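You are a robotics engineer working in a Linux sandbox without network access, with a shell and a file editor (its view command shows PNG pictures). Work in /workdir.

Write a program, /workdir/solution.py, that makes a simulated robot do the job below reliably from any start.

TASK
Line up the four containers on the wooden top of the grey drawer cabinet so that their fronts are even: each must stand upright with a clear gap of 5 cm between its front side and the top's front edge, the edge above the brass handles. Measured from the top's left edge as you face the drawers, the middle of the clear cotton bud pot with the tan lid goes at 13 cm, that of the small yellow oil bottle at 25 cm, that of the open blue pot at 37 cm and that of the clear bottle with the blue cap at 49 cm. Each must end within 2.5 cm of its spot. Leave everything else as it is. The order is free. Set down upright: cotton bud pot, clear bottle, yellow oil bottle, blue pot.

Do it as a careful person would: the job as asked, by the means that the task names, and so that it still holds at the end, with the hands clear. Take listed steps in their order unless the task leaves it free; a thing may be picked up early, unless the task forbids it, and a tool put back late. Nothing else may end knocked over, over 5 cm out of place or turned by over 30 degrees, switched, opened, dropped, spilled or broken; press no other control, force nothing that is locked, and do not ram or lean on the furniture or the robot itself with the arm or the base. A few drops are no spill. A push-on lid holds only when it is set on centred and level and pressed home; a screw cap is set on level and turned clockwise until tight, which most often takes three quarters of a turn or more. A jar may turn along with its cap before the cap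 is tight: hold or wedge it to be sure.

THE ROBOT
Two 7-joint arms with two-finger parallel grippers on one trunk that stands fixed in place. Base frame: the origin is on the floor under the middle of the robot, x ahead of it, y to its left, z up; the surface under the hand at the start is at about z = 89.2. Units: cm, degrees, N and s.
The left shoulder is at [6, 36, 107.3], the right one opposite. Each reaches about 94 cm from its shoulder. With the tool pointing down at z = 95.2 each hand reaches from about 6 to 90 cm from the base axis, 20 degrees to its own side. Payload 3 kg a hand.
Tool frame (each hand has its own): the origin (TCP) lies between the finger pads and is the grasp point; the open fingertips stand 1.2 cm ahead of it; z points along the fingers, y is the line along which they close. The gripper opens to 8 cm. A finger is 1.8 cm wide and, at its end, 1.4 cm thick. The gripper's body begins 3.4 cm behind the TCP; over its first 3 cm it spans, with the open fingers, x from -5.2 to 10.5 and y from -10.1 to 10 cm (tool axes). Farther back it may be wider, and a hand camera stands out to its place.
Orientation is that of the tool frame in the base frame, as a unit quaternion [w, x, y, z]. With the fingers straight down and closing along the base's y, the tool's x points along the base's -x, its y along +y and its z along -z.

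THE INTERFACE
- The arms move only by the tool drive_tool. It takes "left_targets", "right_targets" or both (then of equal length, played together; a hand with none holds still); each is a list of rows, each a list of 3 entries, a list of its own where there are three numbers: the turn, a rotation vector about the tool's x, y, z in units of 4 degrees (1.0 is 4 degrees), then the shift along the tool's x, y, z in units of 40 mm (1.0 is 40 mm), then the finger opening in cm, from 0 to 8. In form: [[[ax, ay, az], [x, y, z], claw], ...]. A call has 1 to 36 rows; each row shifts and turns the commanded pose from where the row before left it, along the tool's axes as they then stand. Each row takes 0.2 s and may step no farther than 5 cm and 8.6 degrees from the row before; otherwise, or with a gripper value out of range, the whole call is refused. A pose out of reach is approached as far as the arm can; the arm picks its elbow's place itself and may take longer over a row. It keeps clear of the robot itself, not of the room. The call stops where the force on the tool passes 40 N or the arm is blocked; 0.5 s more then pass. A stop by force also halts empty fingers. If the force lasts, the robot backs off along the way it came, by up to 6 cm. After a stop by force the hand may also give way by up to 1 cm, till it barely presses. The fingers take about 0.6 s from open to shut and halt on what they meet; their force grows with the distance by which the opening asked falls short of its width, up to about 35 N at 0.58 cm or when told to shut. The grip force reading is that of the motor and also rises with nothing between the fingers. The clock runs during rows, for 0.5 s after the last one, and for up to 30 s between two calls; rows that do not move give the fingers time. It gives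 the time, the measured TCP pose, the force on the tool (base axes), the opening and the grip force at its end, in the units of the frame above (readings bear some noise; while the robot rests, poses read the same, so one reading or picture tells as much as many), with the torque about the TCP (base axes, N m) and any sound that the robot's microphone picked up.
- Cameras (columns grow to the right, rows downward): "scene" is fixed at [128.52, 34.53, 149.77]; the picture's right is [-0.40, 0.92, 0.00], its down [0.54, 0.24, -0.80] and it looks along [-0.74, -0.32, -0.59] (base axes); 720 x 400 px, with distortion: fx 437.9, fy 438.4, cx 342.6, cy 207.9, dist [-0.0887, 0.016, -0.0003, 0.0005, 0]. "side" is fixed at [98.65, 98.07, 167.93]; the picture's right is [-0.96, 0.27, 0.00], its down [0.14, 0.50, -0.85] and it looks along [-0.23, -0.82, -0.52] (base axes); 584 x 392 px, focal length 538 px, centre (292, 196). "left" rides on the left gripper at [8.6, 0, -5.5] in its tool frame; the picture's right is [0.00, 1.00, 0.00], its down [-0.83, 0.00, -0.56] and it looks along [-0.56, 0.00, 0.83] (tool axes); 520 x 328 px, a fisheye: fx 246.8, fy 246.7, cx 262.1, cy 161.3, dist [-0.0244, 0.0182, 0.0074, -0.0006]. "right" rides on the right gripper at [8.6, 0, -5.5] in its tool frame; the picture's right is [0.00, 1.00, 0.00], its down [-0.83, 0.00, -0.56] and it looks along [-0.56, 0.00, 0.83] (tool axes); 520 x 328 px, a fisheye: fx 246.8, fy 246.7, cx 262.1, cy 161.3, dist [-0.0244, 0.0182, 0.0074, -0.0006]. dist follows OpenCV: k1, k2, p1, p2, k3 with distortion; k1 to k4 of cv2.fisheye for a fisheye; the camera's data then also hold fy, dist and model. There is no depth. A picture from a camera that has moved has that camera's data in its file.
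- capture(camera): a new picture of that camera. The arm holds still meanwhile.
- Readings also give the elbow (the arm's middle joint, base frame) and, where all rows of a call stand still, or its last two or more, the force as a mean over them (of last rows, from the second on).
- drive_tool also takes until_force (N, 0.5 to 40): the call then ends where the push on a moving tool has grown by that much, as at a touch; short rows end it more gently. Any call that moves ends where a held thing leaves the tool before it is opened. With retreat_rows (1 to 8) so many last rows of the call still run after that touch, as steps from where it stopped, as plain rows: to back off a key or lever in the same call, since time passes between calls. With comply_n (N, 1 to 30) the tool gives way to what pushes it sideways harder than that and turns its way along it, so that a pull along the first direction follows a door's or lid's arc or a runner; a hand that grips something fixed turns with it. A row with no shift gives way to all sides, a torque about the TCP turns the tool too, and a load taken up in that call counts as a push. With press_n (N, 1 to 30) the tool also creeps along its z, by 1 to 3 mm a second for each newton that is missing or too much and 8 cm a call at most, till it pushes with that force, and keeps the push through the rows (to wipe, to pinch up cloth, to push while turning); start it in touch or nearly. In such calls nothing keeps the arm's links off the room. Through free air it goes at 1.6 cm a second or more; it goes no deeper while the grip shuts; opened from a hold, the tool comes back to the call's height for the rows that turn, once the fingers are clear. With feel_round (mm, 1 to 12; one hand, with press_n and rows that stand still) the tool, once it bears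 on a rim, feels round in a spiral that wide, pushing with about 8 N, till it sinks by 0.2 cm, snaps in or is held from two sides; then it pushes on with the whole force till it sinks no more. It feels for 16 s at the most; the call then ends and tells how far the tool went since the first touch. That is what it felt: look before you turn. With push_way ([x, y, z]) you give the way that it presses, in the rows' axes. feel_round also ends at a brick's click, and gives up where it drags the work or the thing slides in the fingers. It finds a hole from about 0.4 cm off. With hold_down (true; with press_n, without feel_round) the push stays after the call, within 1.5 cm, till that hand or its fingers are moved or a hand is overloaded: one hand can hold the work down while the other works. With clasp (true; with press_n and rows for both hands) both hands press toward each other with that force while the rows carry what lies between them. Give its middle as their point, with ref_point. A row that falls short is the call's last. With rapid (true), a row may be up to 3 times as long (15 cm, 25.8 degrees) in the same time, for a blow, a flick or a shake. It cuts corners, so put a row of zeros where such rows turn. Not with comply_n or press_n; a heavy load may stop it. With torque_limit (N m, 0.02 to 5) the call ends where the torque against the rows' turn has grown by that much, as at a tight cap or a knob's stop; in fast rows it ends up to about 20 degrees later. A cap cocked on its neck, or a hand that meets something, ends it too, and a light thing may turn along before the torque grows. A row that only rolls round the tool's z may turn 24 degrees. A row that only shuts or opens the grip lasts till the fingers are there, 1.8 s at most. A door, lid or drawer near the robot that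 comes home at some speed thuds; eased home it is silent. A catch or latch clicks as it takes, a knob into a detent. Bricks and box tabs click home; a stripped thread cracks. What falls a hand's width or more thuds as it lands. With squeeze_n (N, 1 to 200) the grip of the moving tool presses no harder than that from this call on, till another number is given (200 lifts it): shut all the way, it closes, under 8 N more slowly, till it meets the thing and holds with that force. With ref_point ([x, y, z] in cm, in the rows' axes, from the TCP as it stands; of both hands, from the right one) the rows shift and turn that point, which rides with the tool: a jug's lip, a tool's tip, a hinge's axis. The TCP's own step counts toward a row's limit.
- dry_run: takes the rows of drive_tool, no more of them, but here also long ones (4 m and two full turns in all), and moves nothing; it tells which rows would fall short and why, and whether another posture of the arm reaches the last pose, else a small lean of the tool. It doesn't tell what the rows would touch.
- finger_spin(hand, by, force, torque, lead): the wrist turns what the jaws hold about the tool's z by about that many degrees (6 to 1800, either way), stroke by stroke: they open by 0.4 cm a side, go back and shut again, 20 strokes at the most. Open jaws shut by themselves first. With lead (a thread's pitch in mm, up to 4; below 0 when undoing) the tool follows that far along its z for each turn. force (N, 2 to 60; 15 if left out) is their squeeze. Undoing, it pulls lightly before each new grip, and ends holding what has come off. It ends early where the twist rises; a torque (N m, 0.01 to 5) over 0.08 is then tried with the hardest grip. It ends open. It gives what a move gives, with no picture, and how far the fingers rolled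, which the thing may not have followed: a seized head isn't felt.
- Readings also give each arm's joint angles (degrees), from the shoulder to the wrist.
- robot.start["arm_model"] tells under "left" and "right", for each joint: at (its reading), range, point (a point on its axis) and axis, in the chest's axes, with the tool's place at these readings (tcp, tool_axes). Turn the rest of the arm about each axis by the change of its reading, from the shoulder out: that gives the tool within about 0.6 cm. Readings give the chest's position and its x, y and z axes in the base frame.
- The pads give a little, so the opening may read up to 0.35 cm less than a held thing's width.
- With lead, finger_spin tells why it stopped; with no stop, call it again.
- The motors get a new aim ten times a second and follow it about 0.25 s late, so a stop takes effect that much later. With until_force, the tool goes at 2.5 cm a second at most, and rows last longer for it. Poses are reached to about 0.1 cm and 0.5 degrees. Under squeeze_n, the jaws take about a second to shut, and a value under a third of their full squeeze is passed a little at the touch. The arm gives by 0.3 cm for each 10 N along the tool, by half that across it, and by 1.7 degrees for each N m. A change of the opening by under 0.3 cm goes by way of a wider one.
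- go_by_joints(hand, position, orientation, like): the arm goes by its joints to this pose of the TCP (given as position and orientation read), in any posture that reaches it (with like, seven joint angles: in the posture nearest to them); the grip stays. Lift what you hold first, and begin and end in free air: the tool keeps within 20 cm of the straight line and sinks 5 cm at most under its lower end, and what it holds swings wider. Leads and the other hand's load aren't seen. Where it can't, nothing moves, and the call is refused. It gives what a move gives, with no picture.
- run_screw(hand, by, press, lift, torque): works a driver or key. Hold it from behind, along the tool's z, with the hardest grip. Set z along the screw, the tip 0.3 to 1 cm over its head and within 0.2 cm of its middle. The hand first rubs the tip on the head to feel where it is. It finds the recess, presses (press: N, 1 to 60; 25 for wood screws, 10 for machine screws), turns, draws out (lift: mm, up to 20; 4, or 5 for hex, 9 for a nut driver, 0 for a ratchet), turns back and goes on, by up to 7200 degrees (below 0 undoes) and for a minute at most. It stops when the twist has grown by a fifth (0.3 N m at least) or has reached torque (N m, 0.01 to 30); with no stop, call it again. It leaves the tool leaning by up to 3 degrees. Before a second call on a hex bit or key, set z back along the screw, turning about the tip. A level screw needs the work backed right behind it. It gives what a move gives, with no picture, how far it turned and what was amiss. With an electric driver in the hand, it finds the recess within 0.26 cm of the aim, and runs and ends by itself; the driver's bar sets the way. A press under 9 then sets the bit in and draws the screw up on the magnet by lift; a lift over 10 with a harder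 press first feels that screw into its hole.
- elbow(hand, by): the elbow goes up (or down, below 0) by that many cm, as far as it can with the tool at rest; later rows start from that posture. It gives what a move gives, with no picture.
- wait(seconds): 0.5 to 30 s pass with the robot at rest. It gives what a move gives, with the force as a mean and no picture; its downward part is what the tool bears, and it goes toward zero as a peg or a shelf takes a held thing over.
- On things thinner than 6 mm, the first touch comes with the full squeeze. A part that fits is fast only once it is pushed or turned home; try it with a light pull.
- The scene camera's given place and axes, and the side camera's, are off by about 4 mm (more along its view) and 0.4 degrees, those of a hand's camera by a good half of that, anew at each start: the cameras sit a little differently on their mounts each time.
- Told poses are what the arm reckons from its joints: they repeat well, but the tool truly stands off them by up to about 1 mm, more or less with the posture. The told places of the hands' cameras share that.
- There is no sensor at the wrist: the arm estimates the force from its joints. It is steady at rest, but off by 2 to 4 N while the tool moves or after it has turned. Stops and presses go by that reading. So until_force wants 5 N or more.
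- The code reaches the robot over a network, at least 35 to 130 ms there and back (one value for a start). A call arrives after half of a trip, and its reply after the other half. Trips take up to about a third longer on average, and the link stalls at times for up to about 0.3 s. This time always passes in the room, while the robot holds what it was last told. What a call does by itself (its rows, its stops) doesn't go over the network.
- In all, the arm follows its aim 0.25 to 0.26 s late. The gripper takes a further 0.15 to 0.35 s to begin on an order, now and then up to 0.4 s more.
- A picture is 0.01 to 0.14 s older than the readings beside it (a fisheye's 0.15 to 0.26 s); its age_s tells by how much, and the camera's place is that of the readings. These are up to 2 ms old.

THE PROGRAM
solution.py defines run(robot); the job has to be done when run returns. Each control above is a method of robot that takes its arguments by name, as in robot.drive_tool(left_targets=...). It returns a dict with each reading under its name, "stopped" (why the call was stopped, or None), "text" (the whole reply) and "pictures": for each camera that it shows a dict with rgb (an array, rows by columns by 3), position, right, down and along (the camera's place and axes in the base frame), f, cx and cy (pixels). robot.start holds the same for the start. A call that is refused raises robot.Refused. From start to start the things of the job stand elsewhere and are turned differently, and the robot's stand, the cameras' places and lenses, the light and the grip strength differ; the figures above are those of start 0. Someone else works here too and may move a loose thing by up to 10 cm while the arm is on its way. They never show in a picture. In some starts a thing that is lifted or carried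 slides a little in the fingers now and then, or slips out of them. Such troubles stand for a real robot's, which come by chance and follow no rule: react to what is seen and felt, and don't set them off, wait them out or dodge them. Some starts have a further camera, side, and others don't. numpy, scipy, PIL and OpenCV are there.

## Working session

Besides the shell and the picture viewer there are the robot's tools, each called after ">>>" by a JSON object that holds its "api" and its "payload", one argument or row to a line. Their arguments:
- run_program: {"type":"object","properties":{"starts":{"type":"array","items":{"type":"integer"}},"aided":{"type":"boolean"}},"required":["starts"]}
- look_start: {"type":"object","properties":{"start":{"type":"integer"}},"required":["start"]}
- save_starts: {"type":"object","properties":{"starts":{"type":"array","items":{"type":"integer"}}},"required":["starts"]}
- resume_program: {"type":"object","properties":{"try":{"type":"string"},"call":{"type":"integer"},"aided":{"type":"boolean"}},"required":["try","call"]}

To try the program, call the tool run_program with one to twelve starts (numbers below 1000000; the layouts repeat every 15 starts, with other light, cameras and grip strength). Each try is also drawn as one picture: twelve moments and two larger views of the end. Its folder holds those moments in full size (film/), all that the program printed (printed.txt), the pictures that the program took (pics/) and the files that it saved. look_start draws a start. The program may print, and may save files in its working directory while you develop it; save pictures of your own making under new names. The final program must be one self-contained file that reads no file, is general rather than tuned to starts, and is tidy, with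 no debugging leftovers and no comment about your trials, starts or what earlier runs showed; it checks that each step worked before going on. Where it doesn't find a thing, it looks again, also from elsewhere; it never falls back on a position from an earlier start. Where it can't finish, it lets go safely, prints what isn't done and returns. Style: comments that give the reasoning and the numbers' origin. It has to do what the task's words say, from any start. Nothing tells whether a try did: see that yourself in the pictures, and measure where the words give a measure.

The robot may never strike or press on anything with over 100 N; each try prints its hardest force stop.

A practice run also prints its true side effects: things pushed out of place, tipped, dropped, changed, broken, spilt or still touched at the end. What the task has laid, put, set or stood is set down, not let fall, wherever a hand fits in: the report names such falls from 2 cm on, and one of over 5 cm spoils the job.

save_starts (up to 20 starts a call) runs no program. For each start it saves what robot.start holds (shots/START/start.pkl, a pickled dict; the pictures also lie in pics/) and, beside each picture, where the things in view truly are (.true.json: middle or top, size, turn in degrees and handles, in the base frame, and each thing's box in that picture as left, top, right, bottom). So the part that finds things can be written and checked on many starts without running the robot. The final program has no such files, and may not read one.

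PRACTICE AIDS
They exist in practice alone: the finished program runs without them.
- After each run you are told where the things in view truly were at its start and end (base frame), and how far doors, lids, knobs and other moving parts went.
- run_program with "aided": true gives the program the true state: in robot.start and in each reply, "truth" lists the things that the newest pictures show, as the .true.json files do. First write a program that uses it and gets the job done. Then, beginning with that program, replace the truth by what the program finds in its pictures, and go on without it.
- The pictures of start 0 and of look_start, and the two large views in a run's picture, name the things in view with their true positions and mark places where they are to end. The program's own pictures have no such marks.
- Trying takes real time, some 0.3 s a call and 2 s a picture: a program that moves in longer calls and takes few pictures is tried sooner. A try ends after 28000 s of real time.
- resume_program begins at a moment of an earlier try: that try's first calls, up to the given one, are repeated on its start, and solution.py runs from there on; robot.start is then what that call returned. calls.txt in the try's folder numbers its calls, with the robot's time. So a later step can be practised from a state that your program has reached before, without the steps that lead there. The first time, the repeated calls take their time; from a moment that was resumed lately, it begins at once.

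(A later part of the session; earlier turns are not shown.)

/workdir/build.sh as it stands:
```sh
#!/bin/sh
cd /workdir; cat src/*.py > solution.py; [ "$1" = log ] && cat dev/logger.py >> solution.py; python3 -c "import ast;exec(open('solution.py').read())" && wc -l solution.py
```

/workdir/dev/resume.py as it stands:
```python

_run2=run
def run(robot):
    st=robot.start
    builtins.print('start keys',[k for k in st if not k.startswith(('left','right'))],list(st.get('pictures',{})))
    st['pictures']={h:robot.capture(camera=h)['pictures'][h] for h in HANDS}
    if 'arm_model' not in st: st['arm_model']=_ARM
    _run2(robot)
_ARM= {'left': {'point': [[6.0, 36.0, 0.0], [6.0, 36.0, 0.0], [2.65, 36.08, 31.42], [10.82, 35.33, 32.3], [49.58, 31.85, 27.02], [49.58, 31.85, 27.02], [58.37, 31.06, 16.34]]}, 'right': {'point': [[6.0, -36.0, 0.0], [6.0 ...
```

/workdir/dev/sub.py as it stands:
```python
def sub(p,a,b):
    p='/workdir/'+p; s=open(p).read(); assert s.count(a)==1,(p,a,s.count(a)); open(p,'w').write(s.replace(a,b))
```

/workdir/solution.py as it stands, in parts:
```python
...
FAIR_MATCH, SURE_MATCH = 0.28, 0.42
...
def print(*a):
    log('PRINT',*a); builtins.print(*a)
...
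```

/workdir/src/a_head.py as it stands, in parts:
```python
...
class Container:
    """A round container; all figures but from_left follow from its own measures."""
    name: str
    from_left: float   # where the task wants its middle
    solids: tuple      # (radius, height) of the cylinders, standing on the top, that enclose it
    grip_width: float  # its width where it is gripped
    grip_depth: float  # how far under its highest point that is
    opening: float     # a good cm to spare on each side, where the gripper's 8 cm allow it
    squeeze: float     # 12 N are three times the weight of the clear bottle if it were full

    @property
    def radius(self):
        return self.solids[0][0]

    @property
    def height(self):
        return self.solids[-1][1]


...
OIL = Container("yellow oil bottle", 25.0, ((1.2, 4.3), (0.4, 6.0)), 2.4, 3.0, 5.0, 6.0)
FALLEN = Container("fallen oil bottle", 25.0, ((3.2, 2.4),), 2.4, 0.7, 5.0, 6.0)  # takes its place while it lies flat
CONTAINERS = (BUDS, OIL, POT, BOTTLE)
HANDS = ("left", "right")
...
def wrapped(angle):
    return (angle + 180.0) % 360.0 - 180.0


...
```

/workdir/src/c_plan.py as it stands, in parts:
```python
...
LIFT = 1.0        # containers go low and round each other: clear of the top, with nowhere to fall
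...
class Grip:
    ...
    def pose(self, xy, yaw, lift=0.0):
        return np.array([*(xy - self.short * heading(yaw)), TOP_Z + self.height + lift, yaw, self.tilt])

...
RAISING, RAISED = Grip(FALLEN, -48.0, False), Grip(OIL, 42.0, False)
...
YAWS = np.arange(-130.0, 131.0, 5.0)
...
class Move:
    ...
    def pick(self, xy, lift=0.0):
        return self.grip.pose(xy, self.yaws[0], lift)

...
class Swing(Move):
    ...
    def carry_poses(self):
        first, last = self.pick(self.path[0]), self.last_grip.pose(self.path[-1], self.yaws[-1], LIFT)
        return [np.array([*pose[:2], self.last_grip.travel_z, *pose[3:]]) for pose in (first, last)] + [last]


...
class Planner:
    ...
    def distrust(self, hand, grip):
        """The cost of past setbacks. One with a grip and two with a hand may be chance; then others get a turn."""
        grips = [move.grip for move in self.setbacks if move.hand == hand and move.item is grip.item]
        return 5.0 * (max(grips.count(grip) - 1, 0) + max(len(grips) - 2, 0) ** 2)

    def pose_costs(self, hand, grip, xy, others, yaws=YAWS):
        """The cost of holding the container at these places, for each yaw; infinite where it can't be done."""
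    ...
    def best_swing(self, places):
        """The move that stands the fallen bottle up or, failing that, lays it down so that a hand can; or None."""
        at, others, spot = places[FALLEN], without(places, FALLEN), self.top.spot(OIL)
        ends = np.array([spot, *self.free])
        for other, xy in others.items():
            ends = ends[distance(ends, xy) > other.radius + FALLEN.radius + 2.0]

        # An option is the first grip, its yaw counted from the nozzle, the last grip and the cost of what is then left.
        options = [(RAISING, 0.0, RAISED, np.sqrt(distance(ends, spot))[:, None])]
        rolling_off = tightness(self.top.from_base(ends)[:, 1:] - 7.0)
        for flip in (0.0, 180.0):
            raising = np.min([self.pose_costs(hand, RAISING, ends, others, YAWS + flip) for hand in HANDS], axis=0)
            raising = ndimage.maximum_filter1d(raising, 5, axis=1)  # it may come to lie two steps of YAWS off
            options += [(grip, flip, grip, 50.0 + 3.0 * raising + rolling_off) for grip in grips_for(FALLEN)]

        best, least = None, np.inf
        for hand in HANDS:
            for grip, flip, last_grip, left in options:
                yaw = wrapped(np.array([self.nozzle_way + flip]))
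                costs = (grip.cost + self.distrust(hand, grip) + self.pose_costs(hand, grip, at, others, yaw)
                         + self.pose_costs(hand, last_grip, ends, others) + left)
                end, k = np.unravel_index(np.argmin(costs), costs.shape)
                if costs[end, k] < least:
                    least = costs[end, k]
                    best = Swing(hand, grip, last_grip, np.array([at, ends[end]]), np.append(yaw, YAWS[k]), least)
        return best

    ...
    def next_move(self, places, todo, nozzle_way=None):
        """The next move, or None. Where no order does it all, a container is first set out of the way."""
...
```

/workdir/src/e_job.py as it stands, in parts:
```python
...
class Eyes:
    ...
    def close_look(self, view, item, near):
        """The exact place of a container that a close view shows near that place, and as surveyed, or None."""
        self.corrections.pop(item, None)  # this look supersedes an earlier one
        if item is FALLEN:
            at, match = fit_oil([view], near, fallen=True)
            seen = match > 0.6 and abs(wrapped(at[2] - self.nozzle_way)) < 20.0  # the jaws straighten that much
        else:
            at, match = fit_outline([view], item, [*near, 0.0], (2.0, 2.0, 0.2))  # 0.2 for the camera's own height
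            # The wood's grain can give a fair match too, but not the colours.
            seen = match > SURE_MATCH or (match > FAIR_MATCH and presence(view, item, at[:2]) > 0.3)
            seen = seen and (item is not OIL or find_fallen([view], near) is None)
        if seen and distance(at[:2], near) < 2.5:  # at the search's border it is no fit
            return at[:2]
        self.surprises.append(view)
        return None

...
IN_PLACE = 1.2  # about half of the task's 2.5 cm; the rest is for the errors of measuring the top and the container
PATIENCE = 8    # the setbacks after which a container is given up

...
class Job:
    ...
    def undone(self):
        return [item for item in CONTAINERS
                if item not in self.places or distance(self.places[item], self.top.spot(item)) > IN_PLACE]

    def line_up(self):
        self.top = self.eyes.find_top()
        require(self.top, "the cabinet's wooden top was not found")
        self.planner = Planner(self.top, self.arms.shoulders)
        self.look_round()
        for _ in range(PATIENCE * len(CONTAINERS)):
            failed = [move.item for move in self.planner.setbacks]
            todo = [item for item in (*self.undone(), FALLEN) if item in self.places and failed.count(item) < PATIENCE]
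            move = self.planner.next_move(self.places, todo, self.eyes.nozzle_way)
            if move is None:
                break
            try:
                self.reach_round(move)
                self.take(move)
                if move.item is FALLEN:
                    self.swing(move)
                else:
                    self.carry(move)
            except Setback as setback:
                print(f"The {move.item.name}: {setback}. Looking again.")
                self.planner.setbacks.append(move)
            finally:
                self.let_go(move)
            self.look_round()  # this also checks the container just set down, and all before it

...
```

```bash
cd /workdir/dev && cp -r ../src src_v4 && python3 - <<'E'
from sub import sub
sub('src/c_plan.py','''        first, last = self.pick(self.path[0]), self.last_grip.pose(self.path[-1], self.yaws[-1], LIFT)
        return [np.array([*pose[:2], self.last_grip.travel_z, *pose[3:]]) for pose in (first, last)] + [last]
''','''        """A hand that leans back stretches the arm, so it comes upright before it travels."""
        first, last = self.pick(self.path[0]), self.last_grip.pose(self.path[-1], self.yaws[-1], LIFT)
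        upright = [*first[:4], max(first[4], 0.0)]
        return [np.array([*pose[:2], self.last_grip.travel_z, *pose[3:]]) for pose in (first, upright, last)] + [last]
''')
sub('src/c_plan.py','''            raising = np.min([self.pose_costs(hand, RAISING, ends, others, YAWS + flip) for hand in HANDS], axis=0)
''','''            raising = np.min([self.pose_costs(hand, RAISING, ends, others, YAWS + flip) + self.distrust(hand, RAISING)
                              for hand in HANDS], axis=0)
''')
sub('src/e_job.py','''            seen = match > 0.6 and abs(wrapped(at[2] - self.nozzle_way)) < 20.0  # the jaws straighten that much''',
'''            seen = match > SURE_MATCH and abs(wrapped(at[2] - self.nozzle_way)) < 20.0  # the jaws straighten that much''')
sub('src/e_job.py','''PATIENCE = 8    # the setbacks after which a container is given up''','''PATIENCE = 10   # the rounds after which a container is given up; with no setback it takes one or two''')
sub('src/e_job.py','''        for _ in range(PATIENCE * len(CONTAINERS)):
            failed = [move.item for move in self.planner.setbacks]
            todo = [item for item in (*self.undone(), FALLEN) if item in self.places and failed.count(item) < PATIENCE]
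            move = self.planner.next_move(self.places, todo, self.eyes.nozzle_way)
            if move is None:
                break
''','''        rounds = []  # the container that each was spent on
        while len(rounds) < PATIENCE * len(CONTAINERS):
            todo = [item for item in (*self.undone(), FALLEN) if item in self.places and rounds.count(item) < PATIENCE]
            move = self.planner.next_move(self.places, todo, self.eyes.nozzle_way)
            if move is None:
                break
            rounds.append(move.item)
''')
sub('src/a_head.py','''FALLEN = Container("fallen oil bottle", 25.0, ((3.2, 2.4),), 2.4, 0.7, 5.0, 6.0)  # takes its place while it lies flat''',
'''FALLEN = Container("fallen oil bottle", 25.0, ((3.2, 2.4),), 2.4, 0.7, 5.0, 12.0)  # takes its place while it lies flat''')
E
cd .. && ./build.sh log && cat dev/resume.py >> solution.py
for s in 6 8; do grep -A16 KNOCK runs/021_start$s/log.txt | grep -E "^  t|pic" | cut -c1-60 | tail -5; done; sed -n 36,62p runs/021_start6/calls.txt | paste - - - -; sed -n 62,86p runs/021_start8/calls.txt | paste - - - -
```

```text
1286 solution.py
  t96.0 left 6  [68.62, 7.96, 107.6] w 5.0 0.1 F [0.7, 1.8, 
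  t98.8 left 11  [53.88, 32.98, 125.95] w 7.99 0.1 F [1.1, 0
  t100.3 left J  [53.91, 32.98, 125.9] w 7.99 F [1.0, 1.2, -
    pic 24 left survey
    pic 25 right survey
  t109.8 left 7  [71.49, -2.72, 97.68] w 4.96 0.0 F [-2.2, -
  t111.7 left 7  [69.92, -1.69, 107.92] w 4.96 0.0 F [-2.9, 
  t114.7 left 12  [53.9, 32.95, 126.11] w 7.96 0.1 F [1.1, -
    pic 28 left survey
    pic 29 right survey
36 60.8 s drive_tool	37 61.7 s drive_tool	38 64.3 s drive_tool	39 64.3 s capture
40 64.4 s capture	41 68.6 s drive_tool	42 68.6 s capture	43 68.7 s capture
44 68.9 s dry_run	45 73.4 s drive_tool	46 73.5 s capture	47 73.6 s capture
48 77.3 s drive_tool	49 82.3 s drive_tool	50 83.7 s drive_tool	51 86.4 s drive_tool
52 90.7 s drive_tool	53 92.3 s drive_tool	54 94.2 s drive_tool	55 96.0 s drive_tool
56 98.8 s drive_tool	57 100.3 s go_by_joints	58 100.4 s capture	59 100.5 s capture
60 105.4 s drive_tool	61 105.4 s capture	62 105.5 s capture	
62 99.1 s drive_tool	63 102.5 s drive_tool	64 106.3 s drive_tool	65 107.8 s drive_tool
66 109.8 s drive_tool	67 111.7 s drive_tool	68 114.7 s drive_tool	69 114.7 s capture
70 114.8 s capture	71 121.4 s drive_tool	72 121.5 s capture	73 121.5 s capture
74 121.7 s dry_run	75 127.7 s drive_tool	76 127.7 s capture	77 127.8 s capture
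78 130.5 s drive_tool	79 135.5 s drive_tool	80 136.8 s drive_tool	81 139.2 s drive_tool
82 143.4 s drive_tool	83 145.7 s drive_tool	84 147.1 s drive_tool	85 148.8 s drive_tool
86 150.4 s drive_tool			
```

>>> {"api": "resume_program", "payload": {
  "try": "021_start6",
  "call": 57,
  "aided": true
}}

```text
start 6: the program ran to its end; ended at 289 s after 118 calls; force stops 0; side effects: none; picture: runs/022_start6/film.png
truly, at the start (base frame, cm): cotton bud pot middle [78.8, 10.7, 93.9], turned 156.0 degrees; spares cabinet top middle [78.3, -7.6, 88.1], turned -45.0 degrees; cleaning alcohol bottle middle [61.3, -2.6, 96.0], turned 136.0 degrees; yellow oil bottle middle [71.2, 3.0, 92.2], turned 165.0 degrees; blue tool pot middle [78.7, -11.8, 93.5], turned 151.0 degrees; top right parts cabinet drawer middle [83.7, -31.3, 112.5], slid to 0.0 (shut 0.0, open 12.5); cap middle [61.3, -2.6, 102.1], turned 136.0 degrees; middle right parts cabinet drawer middle [83.7, -31.3, 102.7], slid to 0.0 (shut 0.0, open 12.5); top middle parts cabinet drawer middle [92.8, -22.1, 112.5], slid to 0.0 (shut 0.0, open 12.5); middle middle parts cabinet drawer middle [92.8, -22.1, 102.7], slid to 0.0 (shut 0.0, open 12.5); bottom right parts cabinet drawer middle [83.7, -31.3, 93.0], slid to 0.0 (shut 0.0, open 12.5); bottom middle parts cabinet drawer middle [92.8, -22.1, 93.0], slid to 0.0 (shut 0.0, open 12.5); top left parts cabinet drawer middle [102.0, -13.0, 112.5], slid to 0.0 (shut 0.0, open 12.5); middle left parts cabinet drawer middle [102.0, -13.0, 102.7], slid to 0.0 (shut 0.0, open 12.5)
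truly, at the end (base frame, cm): cotton bud pot middle [76.8, 19.0, 93.9], turned 154.0 degrees; spares cabinet top middle [78.3, -7.6, 88.1], turned -45.0 degrees; cleaning alcohol bottle middle [50.9, -6.4, 96.0], turned 137.0 degrees; yellow oil bottle middle [66.9, 12.2, 92.2], turned -29.0 degrees; blue tool pot middle [59.6, 2.2, 93.5], turned -163.0 degrees; cap middle [50.9, -6.4, 102.1], turned 137.0 degrees; top right parts cabinet drawer middle [83.7, -31.3, 112.5], slid to 0.0 (shut 0.0, open 12.5)
truly, parts that move: top right parts cabinet drawer slides from 0 (shut) to 125 (open) mm: 0 at the start, 0 to 0 on the way, 0 at the end; middle right parts cabinet drawer slides from 0 (shut) to 125 (open) mm: 0 at the start, 0 to 0 on the way, 0 at the end; top middle parts cabinet drawer slides from 0 (shut) to 125 (open) mm: 0 at the start, 0 to 0 on the way, 0 at the end; middle middle parts cabinet drawer slides from 0 (shut) to 125 (open) mm: 0 at the start, 0 to 0 on the way, 0 at the end; bottom right parts cabinet drawer slides from 0 (shut) to 125 (open) mm: 0 at the start, 0 to 0 on the way, 0 at the end; bottom middle parts cabinet drawer slides from 0 (shut) to 125 (open) mm: 0 at the start, 0 to 0 on the way, 0 at the end; top left parts cabinet drawer slides from 0 (shut) to 125 (open) mm: 0 at the start, 0 to 0 on the way, 0 at the end; middle left parts cabinet drawer slides from 0 (shut) to 125 (open) mm: 0 at the start, 0 to 0 on the way, 0 at the end
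start keys ['stopped', 'text', 't', 'chest position', 'chest axes', 'truth', 'pictures', 'arm_model'] []
All four containers stand on their spots.
```

>>> {"api": "resume_program", "payload": {
  "try": "021_start8",
  "call": 68,
  "aided": true
}}

```text
start 8: the program ran to its end; ended at 245 s after 84 calls; force stops 0; side effects: none; picture: runs/023_start8/film.png
truly, at the start (base frame, cm): cotton bud pot middle [87.8, 2.8, 93.9], turned 20.0 degrees; spares cabinet top middle [81.9, -11.2, 88.1], turned -45.0 degrees; cleaning alcohol bottle middle [64.8, -3.5, 96.0], turned 55.0 degrees; yellow oil bottle middle [81.0, -4.5, 92.2], turned -159.0 degrees; blue tool pot middle [79.1, -14.3, 93.5], turned 115.0 degrees; cap middle [64.8, -3.5, 102.1], turned 55.0 degrees; top right parts cabinet drawer middle [87.2, -34.8, 112.5], slid to 0.0 (shut 0.0, open 12.5); middle right parts cabinet drawer middle [87.2, -34.8, 102.7], slid to 0.0 (shut 0.0, open 12.5); top middle parts cabinet drawer middle [96.4, -25.7, 112.5], slid to 0.0 (shut 0.0, open 12.5); middle middle parts cabinet drawer middle [96.4, -25.7, 102.7], slid to 0.0 (shut 0.0, open 12.5); bottom right parts cabinet drawer middle [87.2, -34.8, 93.0], slid to 0.0 (shut 0.0, open 12.5); bottom middle parts cabinet drawer middle [96.4, -25.7, 93.0], slid to 0.0 (shut 0.0, open 12.5)
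truly, at the end (base frame, cm): cotton bud pot middle [80.7, 15.0, 93.9], turned 22.0 degrees; spares cabinet top middle [81.9, -11.2, 88.1], turned -45.0 degrees; cleaning alcohol bottle middle [54.3, -10.1, 96.0], turned 55.0 degrees; yellow oil bottle middle [70.3, 8.5, 92.2], turned -108.0 degrees; blue tool pot middle [62.8, -1.5, 93.5], turned 140.0 degrees; cap middle [54.3, -10.1, 102.1], turned 55.0 degrees
truly, parts that move: top right parts cabinet drawer slides from 0 (shut) to 125 (open) mm: 0 at the start, 0 to 0 on the way, 0 at the end; middle right parts cabinet drawer slides from 0 (shut) to 125 (open) mm: 0 at the start, 0 to 0 on the way, 0 at the end; top middle parts cabinet drawer slides from 0 (shut) to 125 (open) mm: 0 at the start, 0 to 0 on the way, 0 at the end; middle middle parts cabinet drawer slides from 0 (shut) to 125 (open) mm: 0 at the start, 0 to 0 on the way, 0 at the end; bottom right parts cabinet drawer slides from 0 (shut) to 125 (open) mm: 0 at the start, 0 to 0 on the way, 0 at the end; bottom middle parts cabinet drawer slides from 0 (shut) to 125 (open) mm: 0 at the start, 0 to 0 on the way, 0 at the end; top spares cabinet drawer slides from 0 (shut) to 475 (open) mm: 0 at the start, 0 to 0 on the way, 0 at the end; middle left parts cabinet drawer slides from 0 (shut) to 125 (open) mm: 0 at the start, 0 to 0 on the way, 0 at the end
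start keys ['stopped', 'text', 't', 'chest position', 'chest axes', 'truth', 'pictures', 'arm_model'] []
The yellow oil bottle: it is not where it was. Looking again.
All four containers stand on their spots.
```

```bash
cd /workdir && ./build.sh && awk 'length>120{print FILENAME": "FNR": "length}' src/*.py; python3 -m pyflakes solution.py 2>&1 | head; python3 - <<'E'
import ast,re,collections
src=open('/workdir/solution.py').read(); t=ast.parse(src)
names=set()
for n in ast.walk(t):
    if isinstance(n,(ast.FunctionDef,ast.ClassDef)): names.add(n.name)
    if isinstance(n,ast.Name) and isinstance(n.ctx,ast.Store): names.add(n.id)
    if isinstance(n,ast.Attribute) and isinstance(n.ctx,ast.Store): names.add(n.attr)
used=collections.Counter()
for n in ast.walk(t):
    if isinstance(n,ast.Name) and isinstance(n.ctx,ast.Load): used[n.id]+=1
    if isinstance(n,ast.Attribute) and isinstance(n.ctx,ast.Load): used[n.attr]+=1
print([n for n in names if not used[n]])
print(re.findall(r'.*\b(?:trial|tried|start \d|runs?\b|open\(|truth|debug).*',src))
E
```

```text
1234 solution.py
python3.13: No module named pyflakes
['run', '_', '__init__']
['    """The wooden top. Facing the drawers, u runs to the right from its left edge and v back from its front edge."""', "            with contextlib.suppress(self.robot.Refused):  # the dry run before each grip tells if the posture won't do", 'def run(robot):']
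```

```bash
cd /workdir/dev && python3 - <<'E'
from sub import sub
sub('src/a_head.py','''    squeeze: float     # 12 N are three times the weight of the clear bottle if it were full''',
'''    squeeze: float     # the grip's force; 12 N are three times what the clear bottle would weigh if it were full''')
sub('src/c_plan.py','''        """A hand that leans back stretches the arm, so it comes upright before it travels."""
        first, last = self.pick(self.path[0]), self.last_grip.pose(self.path[-1], self.yaws[-1], LIFT)
        upright = [*first[:4], max(first[4], 0.0)]
''','''        first, last = self.pick(self.path[0]), self.last_grip.pose(self.path[-1], self.yaws[-1], LIFT)
        upright = [*first[:4], max(first[4], 0.0)]  # a hand that went on leaning back would overstretch the arm
''')
E
cd .. && ./build.sh && awk 'length>120' solution.py; md5sum solution.py
```

```text
1233 solution.py
9f93bd2cb43035cbd4a026c198ad1dce  solution.py
```

>>> {"api": "run_program", "payload": {
  "starts": [300,301,302,303,304,305,306,307]
}}

```text
start 300: the program ran to its end; ended at 155 s after 100 calls; force stops 0; side effects: none; picture: runs/024_start300/film.png
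truly, at the start (base frame, cm): cotton bud pot middle [93.8, 15.2, 93.9], turned 41.0 degrees; spares cabinet top middle [85.4, -7.6, 88.1], turned -45.0 degrees; cleaning alcohol bottle middle [67.4, -2.1, 96.0], turned 176.0 degrees; yellow oil bottle middle [77.4, 2.7, 92.2], turned 101.0 degrees; blue tool pot middle [80.0, -5.4, 93.5], turned -157.0 degrees; cap middle [67.4, -2.1, 102.1], turned 176.0 degrees; top right parts cabinet drawer middle [90.8, -31.3, 112.5], slid to 0.0 (shut 0.0, open 12.5); middle right parts cabinet drawer middle [90.8, -31.3, 102.7], slid to 0.0 (shut 0.0, open 12.5); bottom right parts cabinet drawer middle [90.8, -31.3, 93.0], slid to 0.0 (shut 0.0, open 12.5); top middle parts cabinet drawer middle [99.9, -22.1, 112.5], slid to 0.0 (shut 0.0, open 12.5)
truly, at the end (base frame, cm): cotton bud pot middle [83.8, 19.1, 93.9], turned 41.0 degrees; spares cabinet top middle [85.4, -7.6, 88.1], turned -45.0 degrees; cleaning alcohol bottle middle [58.1, -6.1, 96.0], turned 175.0 degrees; yellow oil bottle middle [73.9, 12.1, 92.2], turned 131.0 degrees; blue tool pot middle [66.9, 2.2, 93.5], turned 163.0 degrees; cap middle [58.1, -6.1, 102.1], turned 175.0 degrees
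truly, parts that move: top right parts cabinet drawer slides from 0 (shut) to 125 (open) mm: 0 at the start, 0 to 0 on the way, 0 at the end; middle right parts cabinet drawer slides from 0 (shut) to 125 (open) mm: 0 at the start, 0 to 0 on the way, 0 at the end; bottom right parts cabinet drawer slides from 0 (shut) to 125 (open) mm: 0 at the start, 0 to 0 on the way, 0 at the end; top middle parts cabinet drawer slides from 0 (shut) to 125 (open) mm: 0 at the start, 0 to 0 on the way, 0 at the end; top spares cabinet drawer slides from 0 (shut) to 475 (open) mm: 0 at the start, 0 to 0 on the way, 0 at the end; middle middle parts cabinet drawer slides from 0 (shut) to 125 (open) mm: 0 at the start, 0 to 0 on the way, 0 at the end; bottom middle parts cabinet drawer slides from 0 (shut) to 125 (open) mm: 0 at the start, 0 to 0 on the way, 0 at the end; middle left parts cabinet drawer slides from 0 (shut) to 125 (open) mm: 0 at the start, 0 to 0 on the way, 0 at the end
All four containers stand on their spots.

start 301: the program ran to its end; ended at 162 s after 116 calls; force stops 0; side effects: none; picture: runs/024_start301/film.png
truly, at the start (base frame, cm): cotton bud pot middle [89.7, 10.7, 93.9], turned -136.0 degrees; spares cabinet top middle [78.4, -7.6, 88.1], turned -45.0 degrees; cleaning alcohol bottle middle [57.8, -16.5, 96.0], turned 5.0 degrees; yellow oil bottle middle [80.0, 5.8, 92.2], turned -160.0 degrees; blue tool pot middle [72.7, -13.5, 93.5], turned 18.0 degrees; cap middle [57.8, -16.5, 102.1], turned 5.0 degrees; top right parts cabinet drawer middle [83.7, -31.2, 112.5], slid to 0.0 (shut 0.0, open 12.5); middle right parts cabinet drawer middle [83.7, -31.2, 102.7], slid to 0.0 (shut 0.0, open 12.5); top middle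 parts cabinet drawer middle [92.9, -22.1, 112.5], slid to 0.0 (shut 0.0, open 12.5); bottom right parts cabinet drawer middle [83.7, -31.2, 93.0], slid to 0.0 (shut 0.0, open 12.5); middle middle parts cabinet drawer middle [92.9, -22.1, 102.7], slid to 0.0 (shut 0.0, open 12.5); bottom middle parts cabinet drawer middle [92.9, -22.1, 93.0], slid to 0.0 (shut 0.0, open 12.5)
truly, at the end (base frame, cm): cotton bud pot middle [76.7, 19.2, 93.9], turned -132.0 degrees; spares cabinet top middle [78.4, -7.6, 88.1], turned -45.0 degrees; cleaning alcohol bottle middle [51.0, -6.3, 96.0], turned 5.0 degrees; yellow oil bottle middle [66.6, 12.3, 92.2], turned -161.0 degrees; blue tool pot middle [59.9, 2.3, 93.5], turned 38.0 degrees; cap middle [51.0, -6.3, 102.1], turned 5.0 degrees; top right parts cabinet drawer middle [83.7, -31.2, 112.5], slid to 0.0 (shut 0.0, open 12.5)
truly, parts that move: top right parts cabinet drawer slides from 0 (shut) to 125 (open) mm: 0 at the start, 0 to 0 on the way, 0 at the end; middle right parts cabinet drawer slides from 0 (shut) to 125 (open) mm: 0 at the start, 0 to 0 on the way, 0 at the end; top middle parts cabinet drawer slides from 0 (shut) to 125 (open) mm: 0 at the start, 0 to 0 on the way, 0 at the end; bottom right parts cabinet drawer slides from 0 (shut) to 125 (open) mm: 0 at the start, 0 to 0 on the way, 0 at the end; middle middle parts cabinet drawer slides from 0 (shut) to 125 (open) mm: 0 at the start, 0 to 0 on the way, 0 at the end; bottom middle parts cabinet drawer slides from 0 (shut) to 125 (open) mm: 0 at the start, 0 to 0 on the way, 0 at the end; top spares cabinet drawer slides from 0 (shut) to 475 (open) mm: 0 at the start, 0 to 0 on the way, 0 at the end; top left parts cabinet drawer slides from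 0 (shut) to 125 (open) mm: 0 at the start, 0 to 0 on the way, 0 at the end
The cotton bud pot: it is not where it was. Looking again.
All four containers stand on their spots.

start 302: the program ran to its end; ended at 141 s after 101 calls; force stops 0; side effects: none; picture: runs/024_start302/film.png
truly, at the start (base frame, cm): cotton bud pot middle [85.7, -3.5, 93.9], turned -50.0 degrees; spares cabinet top middle [81.9, -11.1, 88.1], turned -45.0 degrees; cleaning alcohol bottle middle [58.6, -19.2, 96.0], turned 51.0 degrees; yellow oil bottle middle [74.0, 2.3, 92.2], turned -118.0 degrees; blue tool pot middle [76.1, -20.1, 93.5], turned 8.0 degrees; cap middle [58.6, -19.2, 102.1], turned 51.0 degrees; top right parts cabinet drawer middle [87.3, -34.8, 112.5], slid to 0.0 (shut 0.0, open 12.5); middle right parts cabinet drawer middle [87.3, -34.8, 102.7], slid to 0.0 (shut 0.0, open 12.5); bottom right parts cabinet drawer middle [87.3, -34.8, 93.0], slid to 0.0 (shut 0.0, open 12.5)
truly, at the end (base frame, cm): cotton bud pot middle [80.2, 15.9, 93.9], turned -46.0 degrees; spares cabinet top middle [81.9, -11.1, 88.1], turned -45.0 degrees; cleaning alcohol bottle middle [54.7, -9.5, 96.0], turned 51.0 degrees; yellow oil bottle middle [69.9, 9.1, 92.2], turned -119.0 degrees; blue tool pot middle [63.2, -1.0, 93.5], turned 33.0 degrees; cap middle [54.7, -9.5, 102.1], turned 51.0 degrees
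truly, parts that move: top right parts cabinet drawer slides from 0 (shut) to 125 (open) mm: 0 at the start, 0 to 0 on the way, 0 at the end; middle right parts cabinet drawer slides from 0 (shut) to 125 (open) mm: 0 at the start, 0 to 0 on the way, 0 at the end; bottom right parts cabinet drawer slides from 0 (shut) to 125 (open) mm: 0 at the start, 0 to 0 on the way, 0 at the end; top spares cabinet drawer slides from 0 (shut) to 475 (open) mm: 0 at the start, 0 to 0 on the way, 0 at the end; middle middle parts cabinet drawer slides from 0 (shut) to 125 (open) mm: 0 at the start, 0 to 0 on the way, 0 at the end; top middle parts cabinet drawer slides from 0 (shut) to 125 (open) mm: 0 at the start, 0 to 0 on the way, 0 at the end; middle left parts cabinet drawer slides from 0 (shut) to 125 (open) mm: 0 at the start, 0 to 0 on the way, 0 at the end; top left parts cabinet drawer slides from 0 (shut) to 125 (open) mm: 0 at the start, 0 to 0 on the way, 0 at the end
All four containers stand on their spots.

start 303: the program ran to its end; ended at 136 s after 98 calls; force stops 0; side effects: none; picture: runs/024_start303/film.png
truly, at the start (base frame, cm): cotton bud pot middle [93.1, 8.3, 93.9], turned -144.0 degrees; spares cabinet top middle [85.4, -7.6, 88.1], turned -45.0 degrees; cleaning alcohol bottle middle [64.6, -20.1, 96.0], turned -145.0 degrees; yellow oil bottle middle [76.1, 6.4, 92.2], turned -155.0 degrees; blue tool pot middle [81.0, -12.3, 93.5], turned 18.0 degrees; cap middle [64.6, -20.1, 102.1], turned -145.0 degrees; top right parts cabinet drawer middle [90.8, -31.2, 112.5], slid to 0.0 (shut 0.0, open 12.5); middle right parts cabinet drawer middle [90.8, -31.2, 102.7], slid to 0.0 (shut 0.0, open 12.5); top middle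 parts cabinet drawer middle [99.9, -22.1, 112.5], slid to 0.0 (shut 0.0, open 12.5); bottom right parts cabinet drawer middle [90.8, -31.2, 93.0], slid to 0.0 (shut 0.0, open 12.5)
truly, at the end (base frame, cm): cotton bud pot middle [83.3, 18.9, 93.9], turned -144.0 degrees; spares cabinet top middle [85.4, -7.6, 88.1], turned -45.0 degrees; cleaning alcohol bottle middle [57.6, -6.4, 96.0], turned -145.0 degrees; yellow oil bottle middle [73.1, 12.1, 92.2], turned -155.0 degrees; blue tool pot middle [66.3, 2.1, 93.5], turned 33.0 degrees; cap middle [57.6, -6.4, 102.1], turned -145.0 degrees
truly, parts that move: top right parts cabinet drawer slides from 0 (shut) to 125 (open) mm: 0 at the start, 0 to 0 on the way, 0 at the end; middle right parts cabinet drawer slides from 0 (shut) to 125 (open) mm: 0 at the start, 0 to 0 on the way, 0 at the end; top middle parts cabinet drawer slides from 0 (shut) to 125 (open) mm: 0 at the start, 0 to 0 on the way, 0 at the end; bottom right parts cabinet drawer slides from 0 (shut) to 125 (open) mm: 0 at the start, 0 to 0 on the way, 0 at the end; top spares cabinet drawer slides from 0 (shut) to 475 (open) mm: 0 at the start, 0 to 0 on the way, 0 at the end; middle middle parts cabinet drawer slides from 0 (shut) to 125 (open) mm: 0 at the start, 0 to 0 on the way, 0 at the end; middle left parts cabinet drawer slides from 0 (shut) to 125 (open) mm: 0 at the start, 0 to 0 on the way, 0 at the end; top left parts cabinet drawer slides from 0 (shut) to 125 (open) mm: 0 at the start, 0 to 0 on the way, 0 at the end
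All four containers stand on their spots.

start 304: the program ran to its end; ended at 142 s after 107 calls; force stops 0; side effects: none; picture: runs/024_start304/film.png
truly, at the start (base frame, cm): cotton bud pot middle [86.6, 15.3, 93.9], turned -26.0 degrees; spares cabinet top middle [78.3, -7.6, 88.1], turned -45.0 degrees; cleaning alcohol bottle middle [57.1, -0.8, 96.0], turned -173.0 degrees; yellow oil bottle middle [73.8, 6.0, 92.2], turned -138.0 degrees; blue tool pot middle [70.4, -11.1, 93.5], turned 140.0 degrees; top right parts cabinet drawer middle [83.7, -31.3, 112.5], slid to 0.0 (shut 0.0, open 12.5); cap middle [57.1, -0.8, 102.1], turned -173.0 degrees; middle right parts cabinet drawer middle [83.7, -31.3, 102.7], slid to 0.0 (shut 0.0, open 12.5); top middle parts cabinet drawer middle [92.8, -22.1, 112.5], slid to 0.0 (shut 0.0, open 12.5); bottom right parts cabinet drawer middle [83.7, -31.3, 93.0], slid to 0.0 (shut 0.0, open 12.5); middle middle parts cabinet drawer middle [92.8, -22.1, 102.7], slid to 0.0 (shut 0.0, open 12.5)
truly, at the end (base frame, cm): cotton bud pot middle [77.0, 19.1, 93.9], turned -25.0 degrees; spares cabinet top middle [78.3, -7.6, 88.1], turned -45.0 degrees; cleaning alcohol bottle middle [51.2, -6.2, 96.0], turned -173.0 degrees; yellow oil bottle middle [66.6, 12.4, 92.2], turned -138.0 degrees; blue tool pot middle [59.9, 2.3, 93.5], turned 89.0 degrees; cap middle [51.2, -6.2, 102.1], turned -173.0 degrees; top right parts cabinet drawer middle [83.7, -31.3, 112.5], slid to 0.0 (shut 0.0, open 12.5)
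truly, parts that move: top right parts cabinet drawer slides from 0 (shut) to 125 (open) mm: 0 at the start, 0 to 0 on the way, 0 at the end; middle right parts cabinet drawer slides from 0 (shut) to 125 (open) mm: 0 at the start, 0 to 0 on the way, 0 at the end; top middle parts cabinet drawer slides from 0 (shut) to 125 (open) mm: 0 at the start, 0 to 0 on the way, 0 at the end; bottom right parts cabinet drawer slides from 0 (shut) to 125 (open) mm: 0 at the start, 0 to 0 on the way, 0 at the end; middle middle parts cabinet drawer slides from 0 (shut) to 125 (open) mm: 0 at the start, 0 to 0 on the way, 0 at the end; top spares cabinet drawer slides from 0 (shut) to 475 (open) mm: 0 at the start, 0 to 0 on the way, 0 at the end; bottom middle parts cabinet drawer slides from 0 (shut) to 125 (open) mm: 0 at the start, 0 to 0 on the way, 0 at the end; second spares cabinet drawer slides from 0 (shut) to 475 (open) mm: 0 at the start, 0 to 0 on the way, 0 at the end
The cotton bud pot: it is not where it was. Looking again.
All four containers stand on their spots.

start 305: the program ran to its end; ended at 142 s after 112 calls; force stops 0; side effects: none; picture: runs/024_start305/film.png
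truly, at the start (base frame, cm): cotton bud pot middle [77.4, 10.0, 93.9], turned -64.0 degrees; spares cabinet top middle [74.8, -4.1, 88.1], turned -45.0 degrees; cleaning alcohol bottle middle [49.4, -11.7, 96.0], turned -165.0 degrees; yellow oil bottle middle [67.0, 8.1, 92.2], turned 86.0 degrees; blue tool pot middle [69.4, -6.6, 93.5], turned -159.0 degrees; cap middle [49.4, -11.7, 102.1], turned -165.0 degrees; top right parts cabinet drawer middle [80.2, -27.7, 112.5], slid to 0.0 (shut 0.0, open 12.5); middle right parts cabinet drawer middle [80.2, -27.7, 102.7], slid to 0.0 (shut 0.0, open 12.5); top middle parts cabinet drawer middle [89.3, -18.6, 112.5], slid to 0.0 (shut 0.0, open 12.5)
truly, at the end (base frame, cm): cotton bud pot middle [73.1, 22.8, 93.9], turned -64.0 degrees; spares cabinet top middle [74.8, -4.1, 88.1], turned -45.0 degrees; cleaning alcohol bottle middle [47.6, -2.5, 96.0], turned -165.0 degrees; yellow oil bottle middle [63.1, 16.0, 92.2], turned 85.0 degrees; blue tool pot middle [56.2, 5.8, 93.5], turned -158.0 degrees; cap middle [47.6, -2.5, 102.1], turned -165.0 degrees; top right parts cabinet drawer middle [80.2, -27.7, 112.5], slid to 0.0 (shut 0.0, open 12.5); middle right parts cabinet drawer middle [80.2, -27.7, 102.7], slid to 0.0 (shut 0.0, open 12.5)
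truly, parts that move: top right parts cabinet drawer slides from 0 (shut) to 125 (open) mm: 0 at the start, 0 to 0 on the way, 0 at the end; middle right parts cabinet drawer slides from 0 (shut) to 125 (open) mm: 0 at the start, 0 to 0 on the way, 0 at the end; top middle parts cabinet drawer slides from 0 (shut) to 125 (open) mm: 0 at the start, 0 to 0 on the way, 0 at the end; top spares cabinet drawer slides from 0 (shut) to 475 (open) mm: 0 at the start, 0 to 0 on the way, 0 at the end; middle middle parts cabinet drawer slides from 0 (shut) to 125 (open) mm: 0 at the start, 0 to 0 on the way, 0 at the end; top left parts cabinet drawer slides from 0 (shut) to 125 (open) mm: 0 at the start, 0 to 0 on the way, 0 at the end; middle left parts cabinet drawer slides from 0 (shut) to 125 (open) mm: 0 at the start, 0 to 0 on the way, 0 at the end; bottom middle parts cabinet drawer slides from 0 (shut) to 125 (open) mm: 0 at the start, 0 to 0 on the way, 0 at the end
The blue pot: it is not where it was. Looking again.
All four containers stand on their spots.

start 306: the program ran to its end; ended at 138 s after 98 calls; force stops 0; side effects: none; picture: runs/024_start306/film.png
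truly, at the start (base frame, cm): cotton bud pot middle [78.8, 10.8, 93.9], turned 157.0 degrees; spares cabinet top middle [78.4, -7.6, 88.1], turned -45.0 degrees; cleaning alcohol bottle middle [61.3, -2.6, 96.0], turned 137.0 degrees; yellow oil bottle middle [71.2, 3.1, 92.2], turned 165.0 degrees; blue tool pot middle [78.7, -11.8, 93.5], turned 151.0 degrees; cap middle [61.3, -2.6, 102.1], turned 137.0 degrees; top right parts cabinet drawer middle [83.7, -31.2, 112.5], slid to 0.0 (shut 0.0, open 12.5); middle right parts cabinet drawer middle [83.7, -31.2, 102.7], slid to 0.0 (shut 0.0, open 12.5); top middle parts cabinet drawer middle [92.9, -22.1, 112.5], slid to 0.0 (shut 0.0, open 12.5); bottom right parts cabinet drawer middle [83.7, -31.2, 93.0], slid to 0.0 (shut 0.0, open 12.5); middle middle parts cabinet drawer middle [92.9, -22.1, 102.7], slid to 0.0 (shut 0.0, open 12.5); bottom middle parts cabinet drawer middle [92.9, -22.1, 93.0], slid to 0.0 (shut 0.0, open 12.5); top left parts cabinet drawer middle [102.0, -13.0, 112.5], slid to 0.0 (shut 0.0, open 12.5); top spares cabinet drawer middle [72.5, -1.7, 77.9], slid to 0.0 (shut 0.0, open 47.5); middle left parts cabinet drawer middle [102.0, -13.0, 102.7], slid to 0.0 (shut 0.0, open 12.5)
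truly, at the end (base frame, cm): cotton bud pot middle [77.0, 19.1, 93.9], turned 156.0 degrees; spares cabinet top middle [78.4, -7.6, 88.1], turned -45.0 degrees; cleaning alcohol bottle middle [51.2, -6.0, 96.0], turned 136.0 degrees; yellow oil bottle middle [66.6, 12.6, 92.2], turned -175.0 degrees; blue tool pot middle [59.8, 2.6, 93.5], turned -163.0 degrees; cap middle [51.2, -6.0, 102.1], turned 136.0 degrees; top right parts cabinet drawer middle [83.7, -31.2, 112.5], slid to 0.0 (shut 0.0, open 12.5)
truly, parts that move: top right parts cabinet drawer slides from 0 (shut) to 125 (open) mm: 0 at the start, 0 to 0 on the way, 0 at the end; middle right parts cabinet drawer slides from 0 (shut) to 125 (open) mm: 0 at the start, 0 to 0 on the way, 0 at the end; top middle parts cabinet drawer slides from 0 (shut) to 125 (open) mm: 0 at the start, 0 to 0 on the way, 0 at the end; bottom right parts cabinet drawer slides from 0 (shut) to 125 (open) mm: 0 at the start, 0 to 0 on the way, 0 at the end; middle middle parts cabinet drawer slides from 0 (shut) to 125 (open) mm: 0 at the start, 0 to 0 on the way, 0 at the end; bottom middle parts cabinet drawer slides from 0 (shut) to 125 (open) mm: 0 at the start, 0 to 0 on the way, 0 at the end; top left parts cabinet drawer slides from 0 (shut) to 125 (open) mm: 0 at the start, 0 to 0 on the way, 0 at the end; top spares cabinet drawer slides from 0 (shut) to 475 (open) mm: 0 at the start, 0 to 0 on the way, 0 at the end
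All four containers stand on their spots.

start 307: the program ran to its end; ended at 139 s after 102 calls; force stops 0; side effects: none; picture: runs/024_start307/film.png
truly, at the start (base frame, cm): cotton bud pot middle [72.1, 7.8, 93.9], turned -67.0 degrees; spares cabinet top middle [81.9, -11.2, 88.1], turned -45.0 degrees; cleaning alcohol bottle middle [56.4, -21.6, 96.0], turned -178.0 degrees; yellow oil bottle middle [78.7, -4.0, 92.2], turned -28.0 degrees; blue tool pot middle [74.5, -11.0, 93.5], turned 154.0 degrees; cap middle [56.4, -21.6, 102.1], turned -178.0 degrees; top right parts cabinet drawer middle [87.2, -34.8, 112.5], slid to 0.0 (shut 0.0, open 12.5); middle right parts cabinet drawer middle [87.2, -34.8, 102.7], slid to 0.0 (shut 0.0, open 12.5); top middle parts cabinet drawer middle [96.4, -25.7, 112.5], slid to 0.0 (shut 0.0, open 12.5)
truly, at the end (base frame, cm): cotton bud pot middle [80.3, 15.6, 93.9], turned -67.0 degrees; spares cabinet top middle [81.9, -11.2, 88.1], turned -45.0 degrees; cleaning alcohol bottle middle [54.7, -9.8, 96.0], turned -177.0 degrees; yellow oil bottle middle [70.3, 8.8, 92.2], turned 43.0 degrees; blue tool pot middle [63.4, -1.1, 93.5], turned 154.0 degrees; cap middle [54.7, -9.8, 102.1], turned -177.0 degrees
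truly, parts that move: top right parts cabinet drawer slides from 0 (shut) to 125 (open) mm: 0 at the start, 0 to 0 on the way, 0 at the end; middle right parts cabinet drawer slides from 0 (shut) to 125 (open) mm: 0 at the start, 0 to 0 on the way, 0 at the end; top middle parts cabinet drawer slides from 0 (shut) to 125 (open) mm: 0 at the start, 0 to 0 on the way, 0 at the end; top spares cabinet drawer slides from 0 (shut) to 475 (open) mm: 0 at the start, 0 to 0 on the way, 0 at the end; middle middle parts cabinet drawer slides from 0 (shut) to 125 (open) mm: 0 at the start, 0 to 0 on the way, 0 at the end; top left parts cabinet drawer slides from 0 (shut) to 125 (open) mm: 0 at the start, 0 to 0 on the way, 0 at the end; middle left parts cabinet drawer slides from 0 (shut) to 125 (open) mm: 0 at the start, 0 to 0 on the way, 0 at the end; second spares cabinet drawer slides from 0 (shut) to 475 (open) mm: 0 at the start, 0 to 0 on the way, 0 at the end
All four containers stand on their spots.
```

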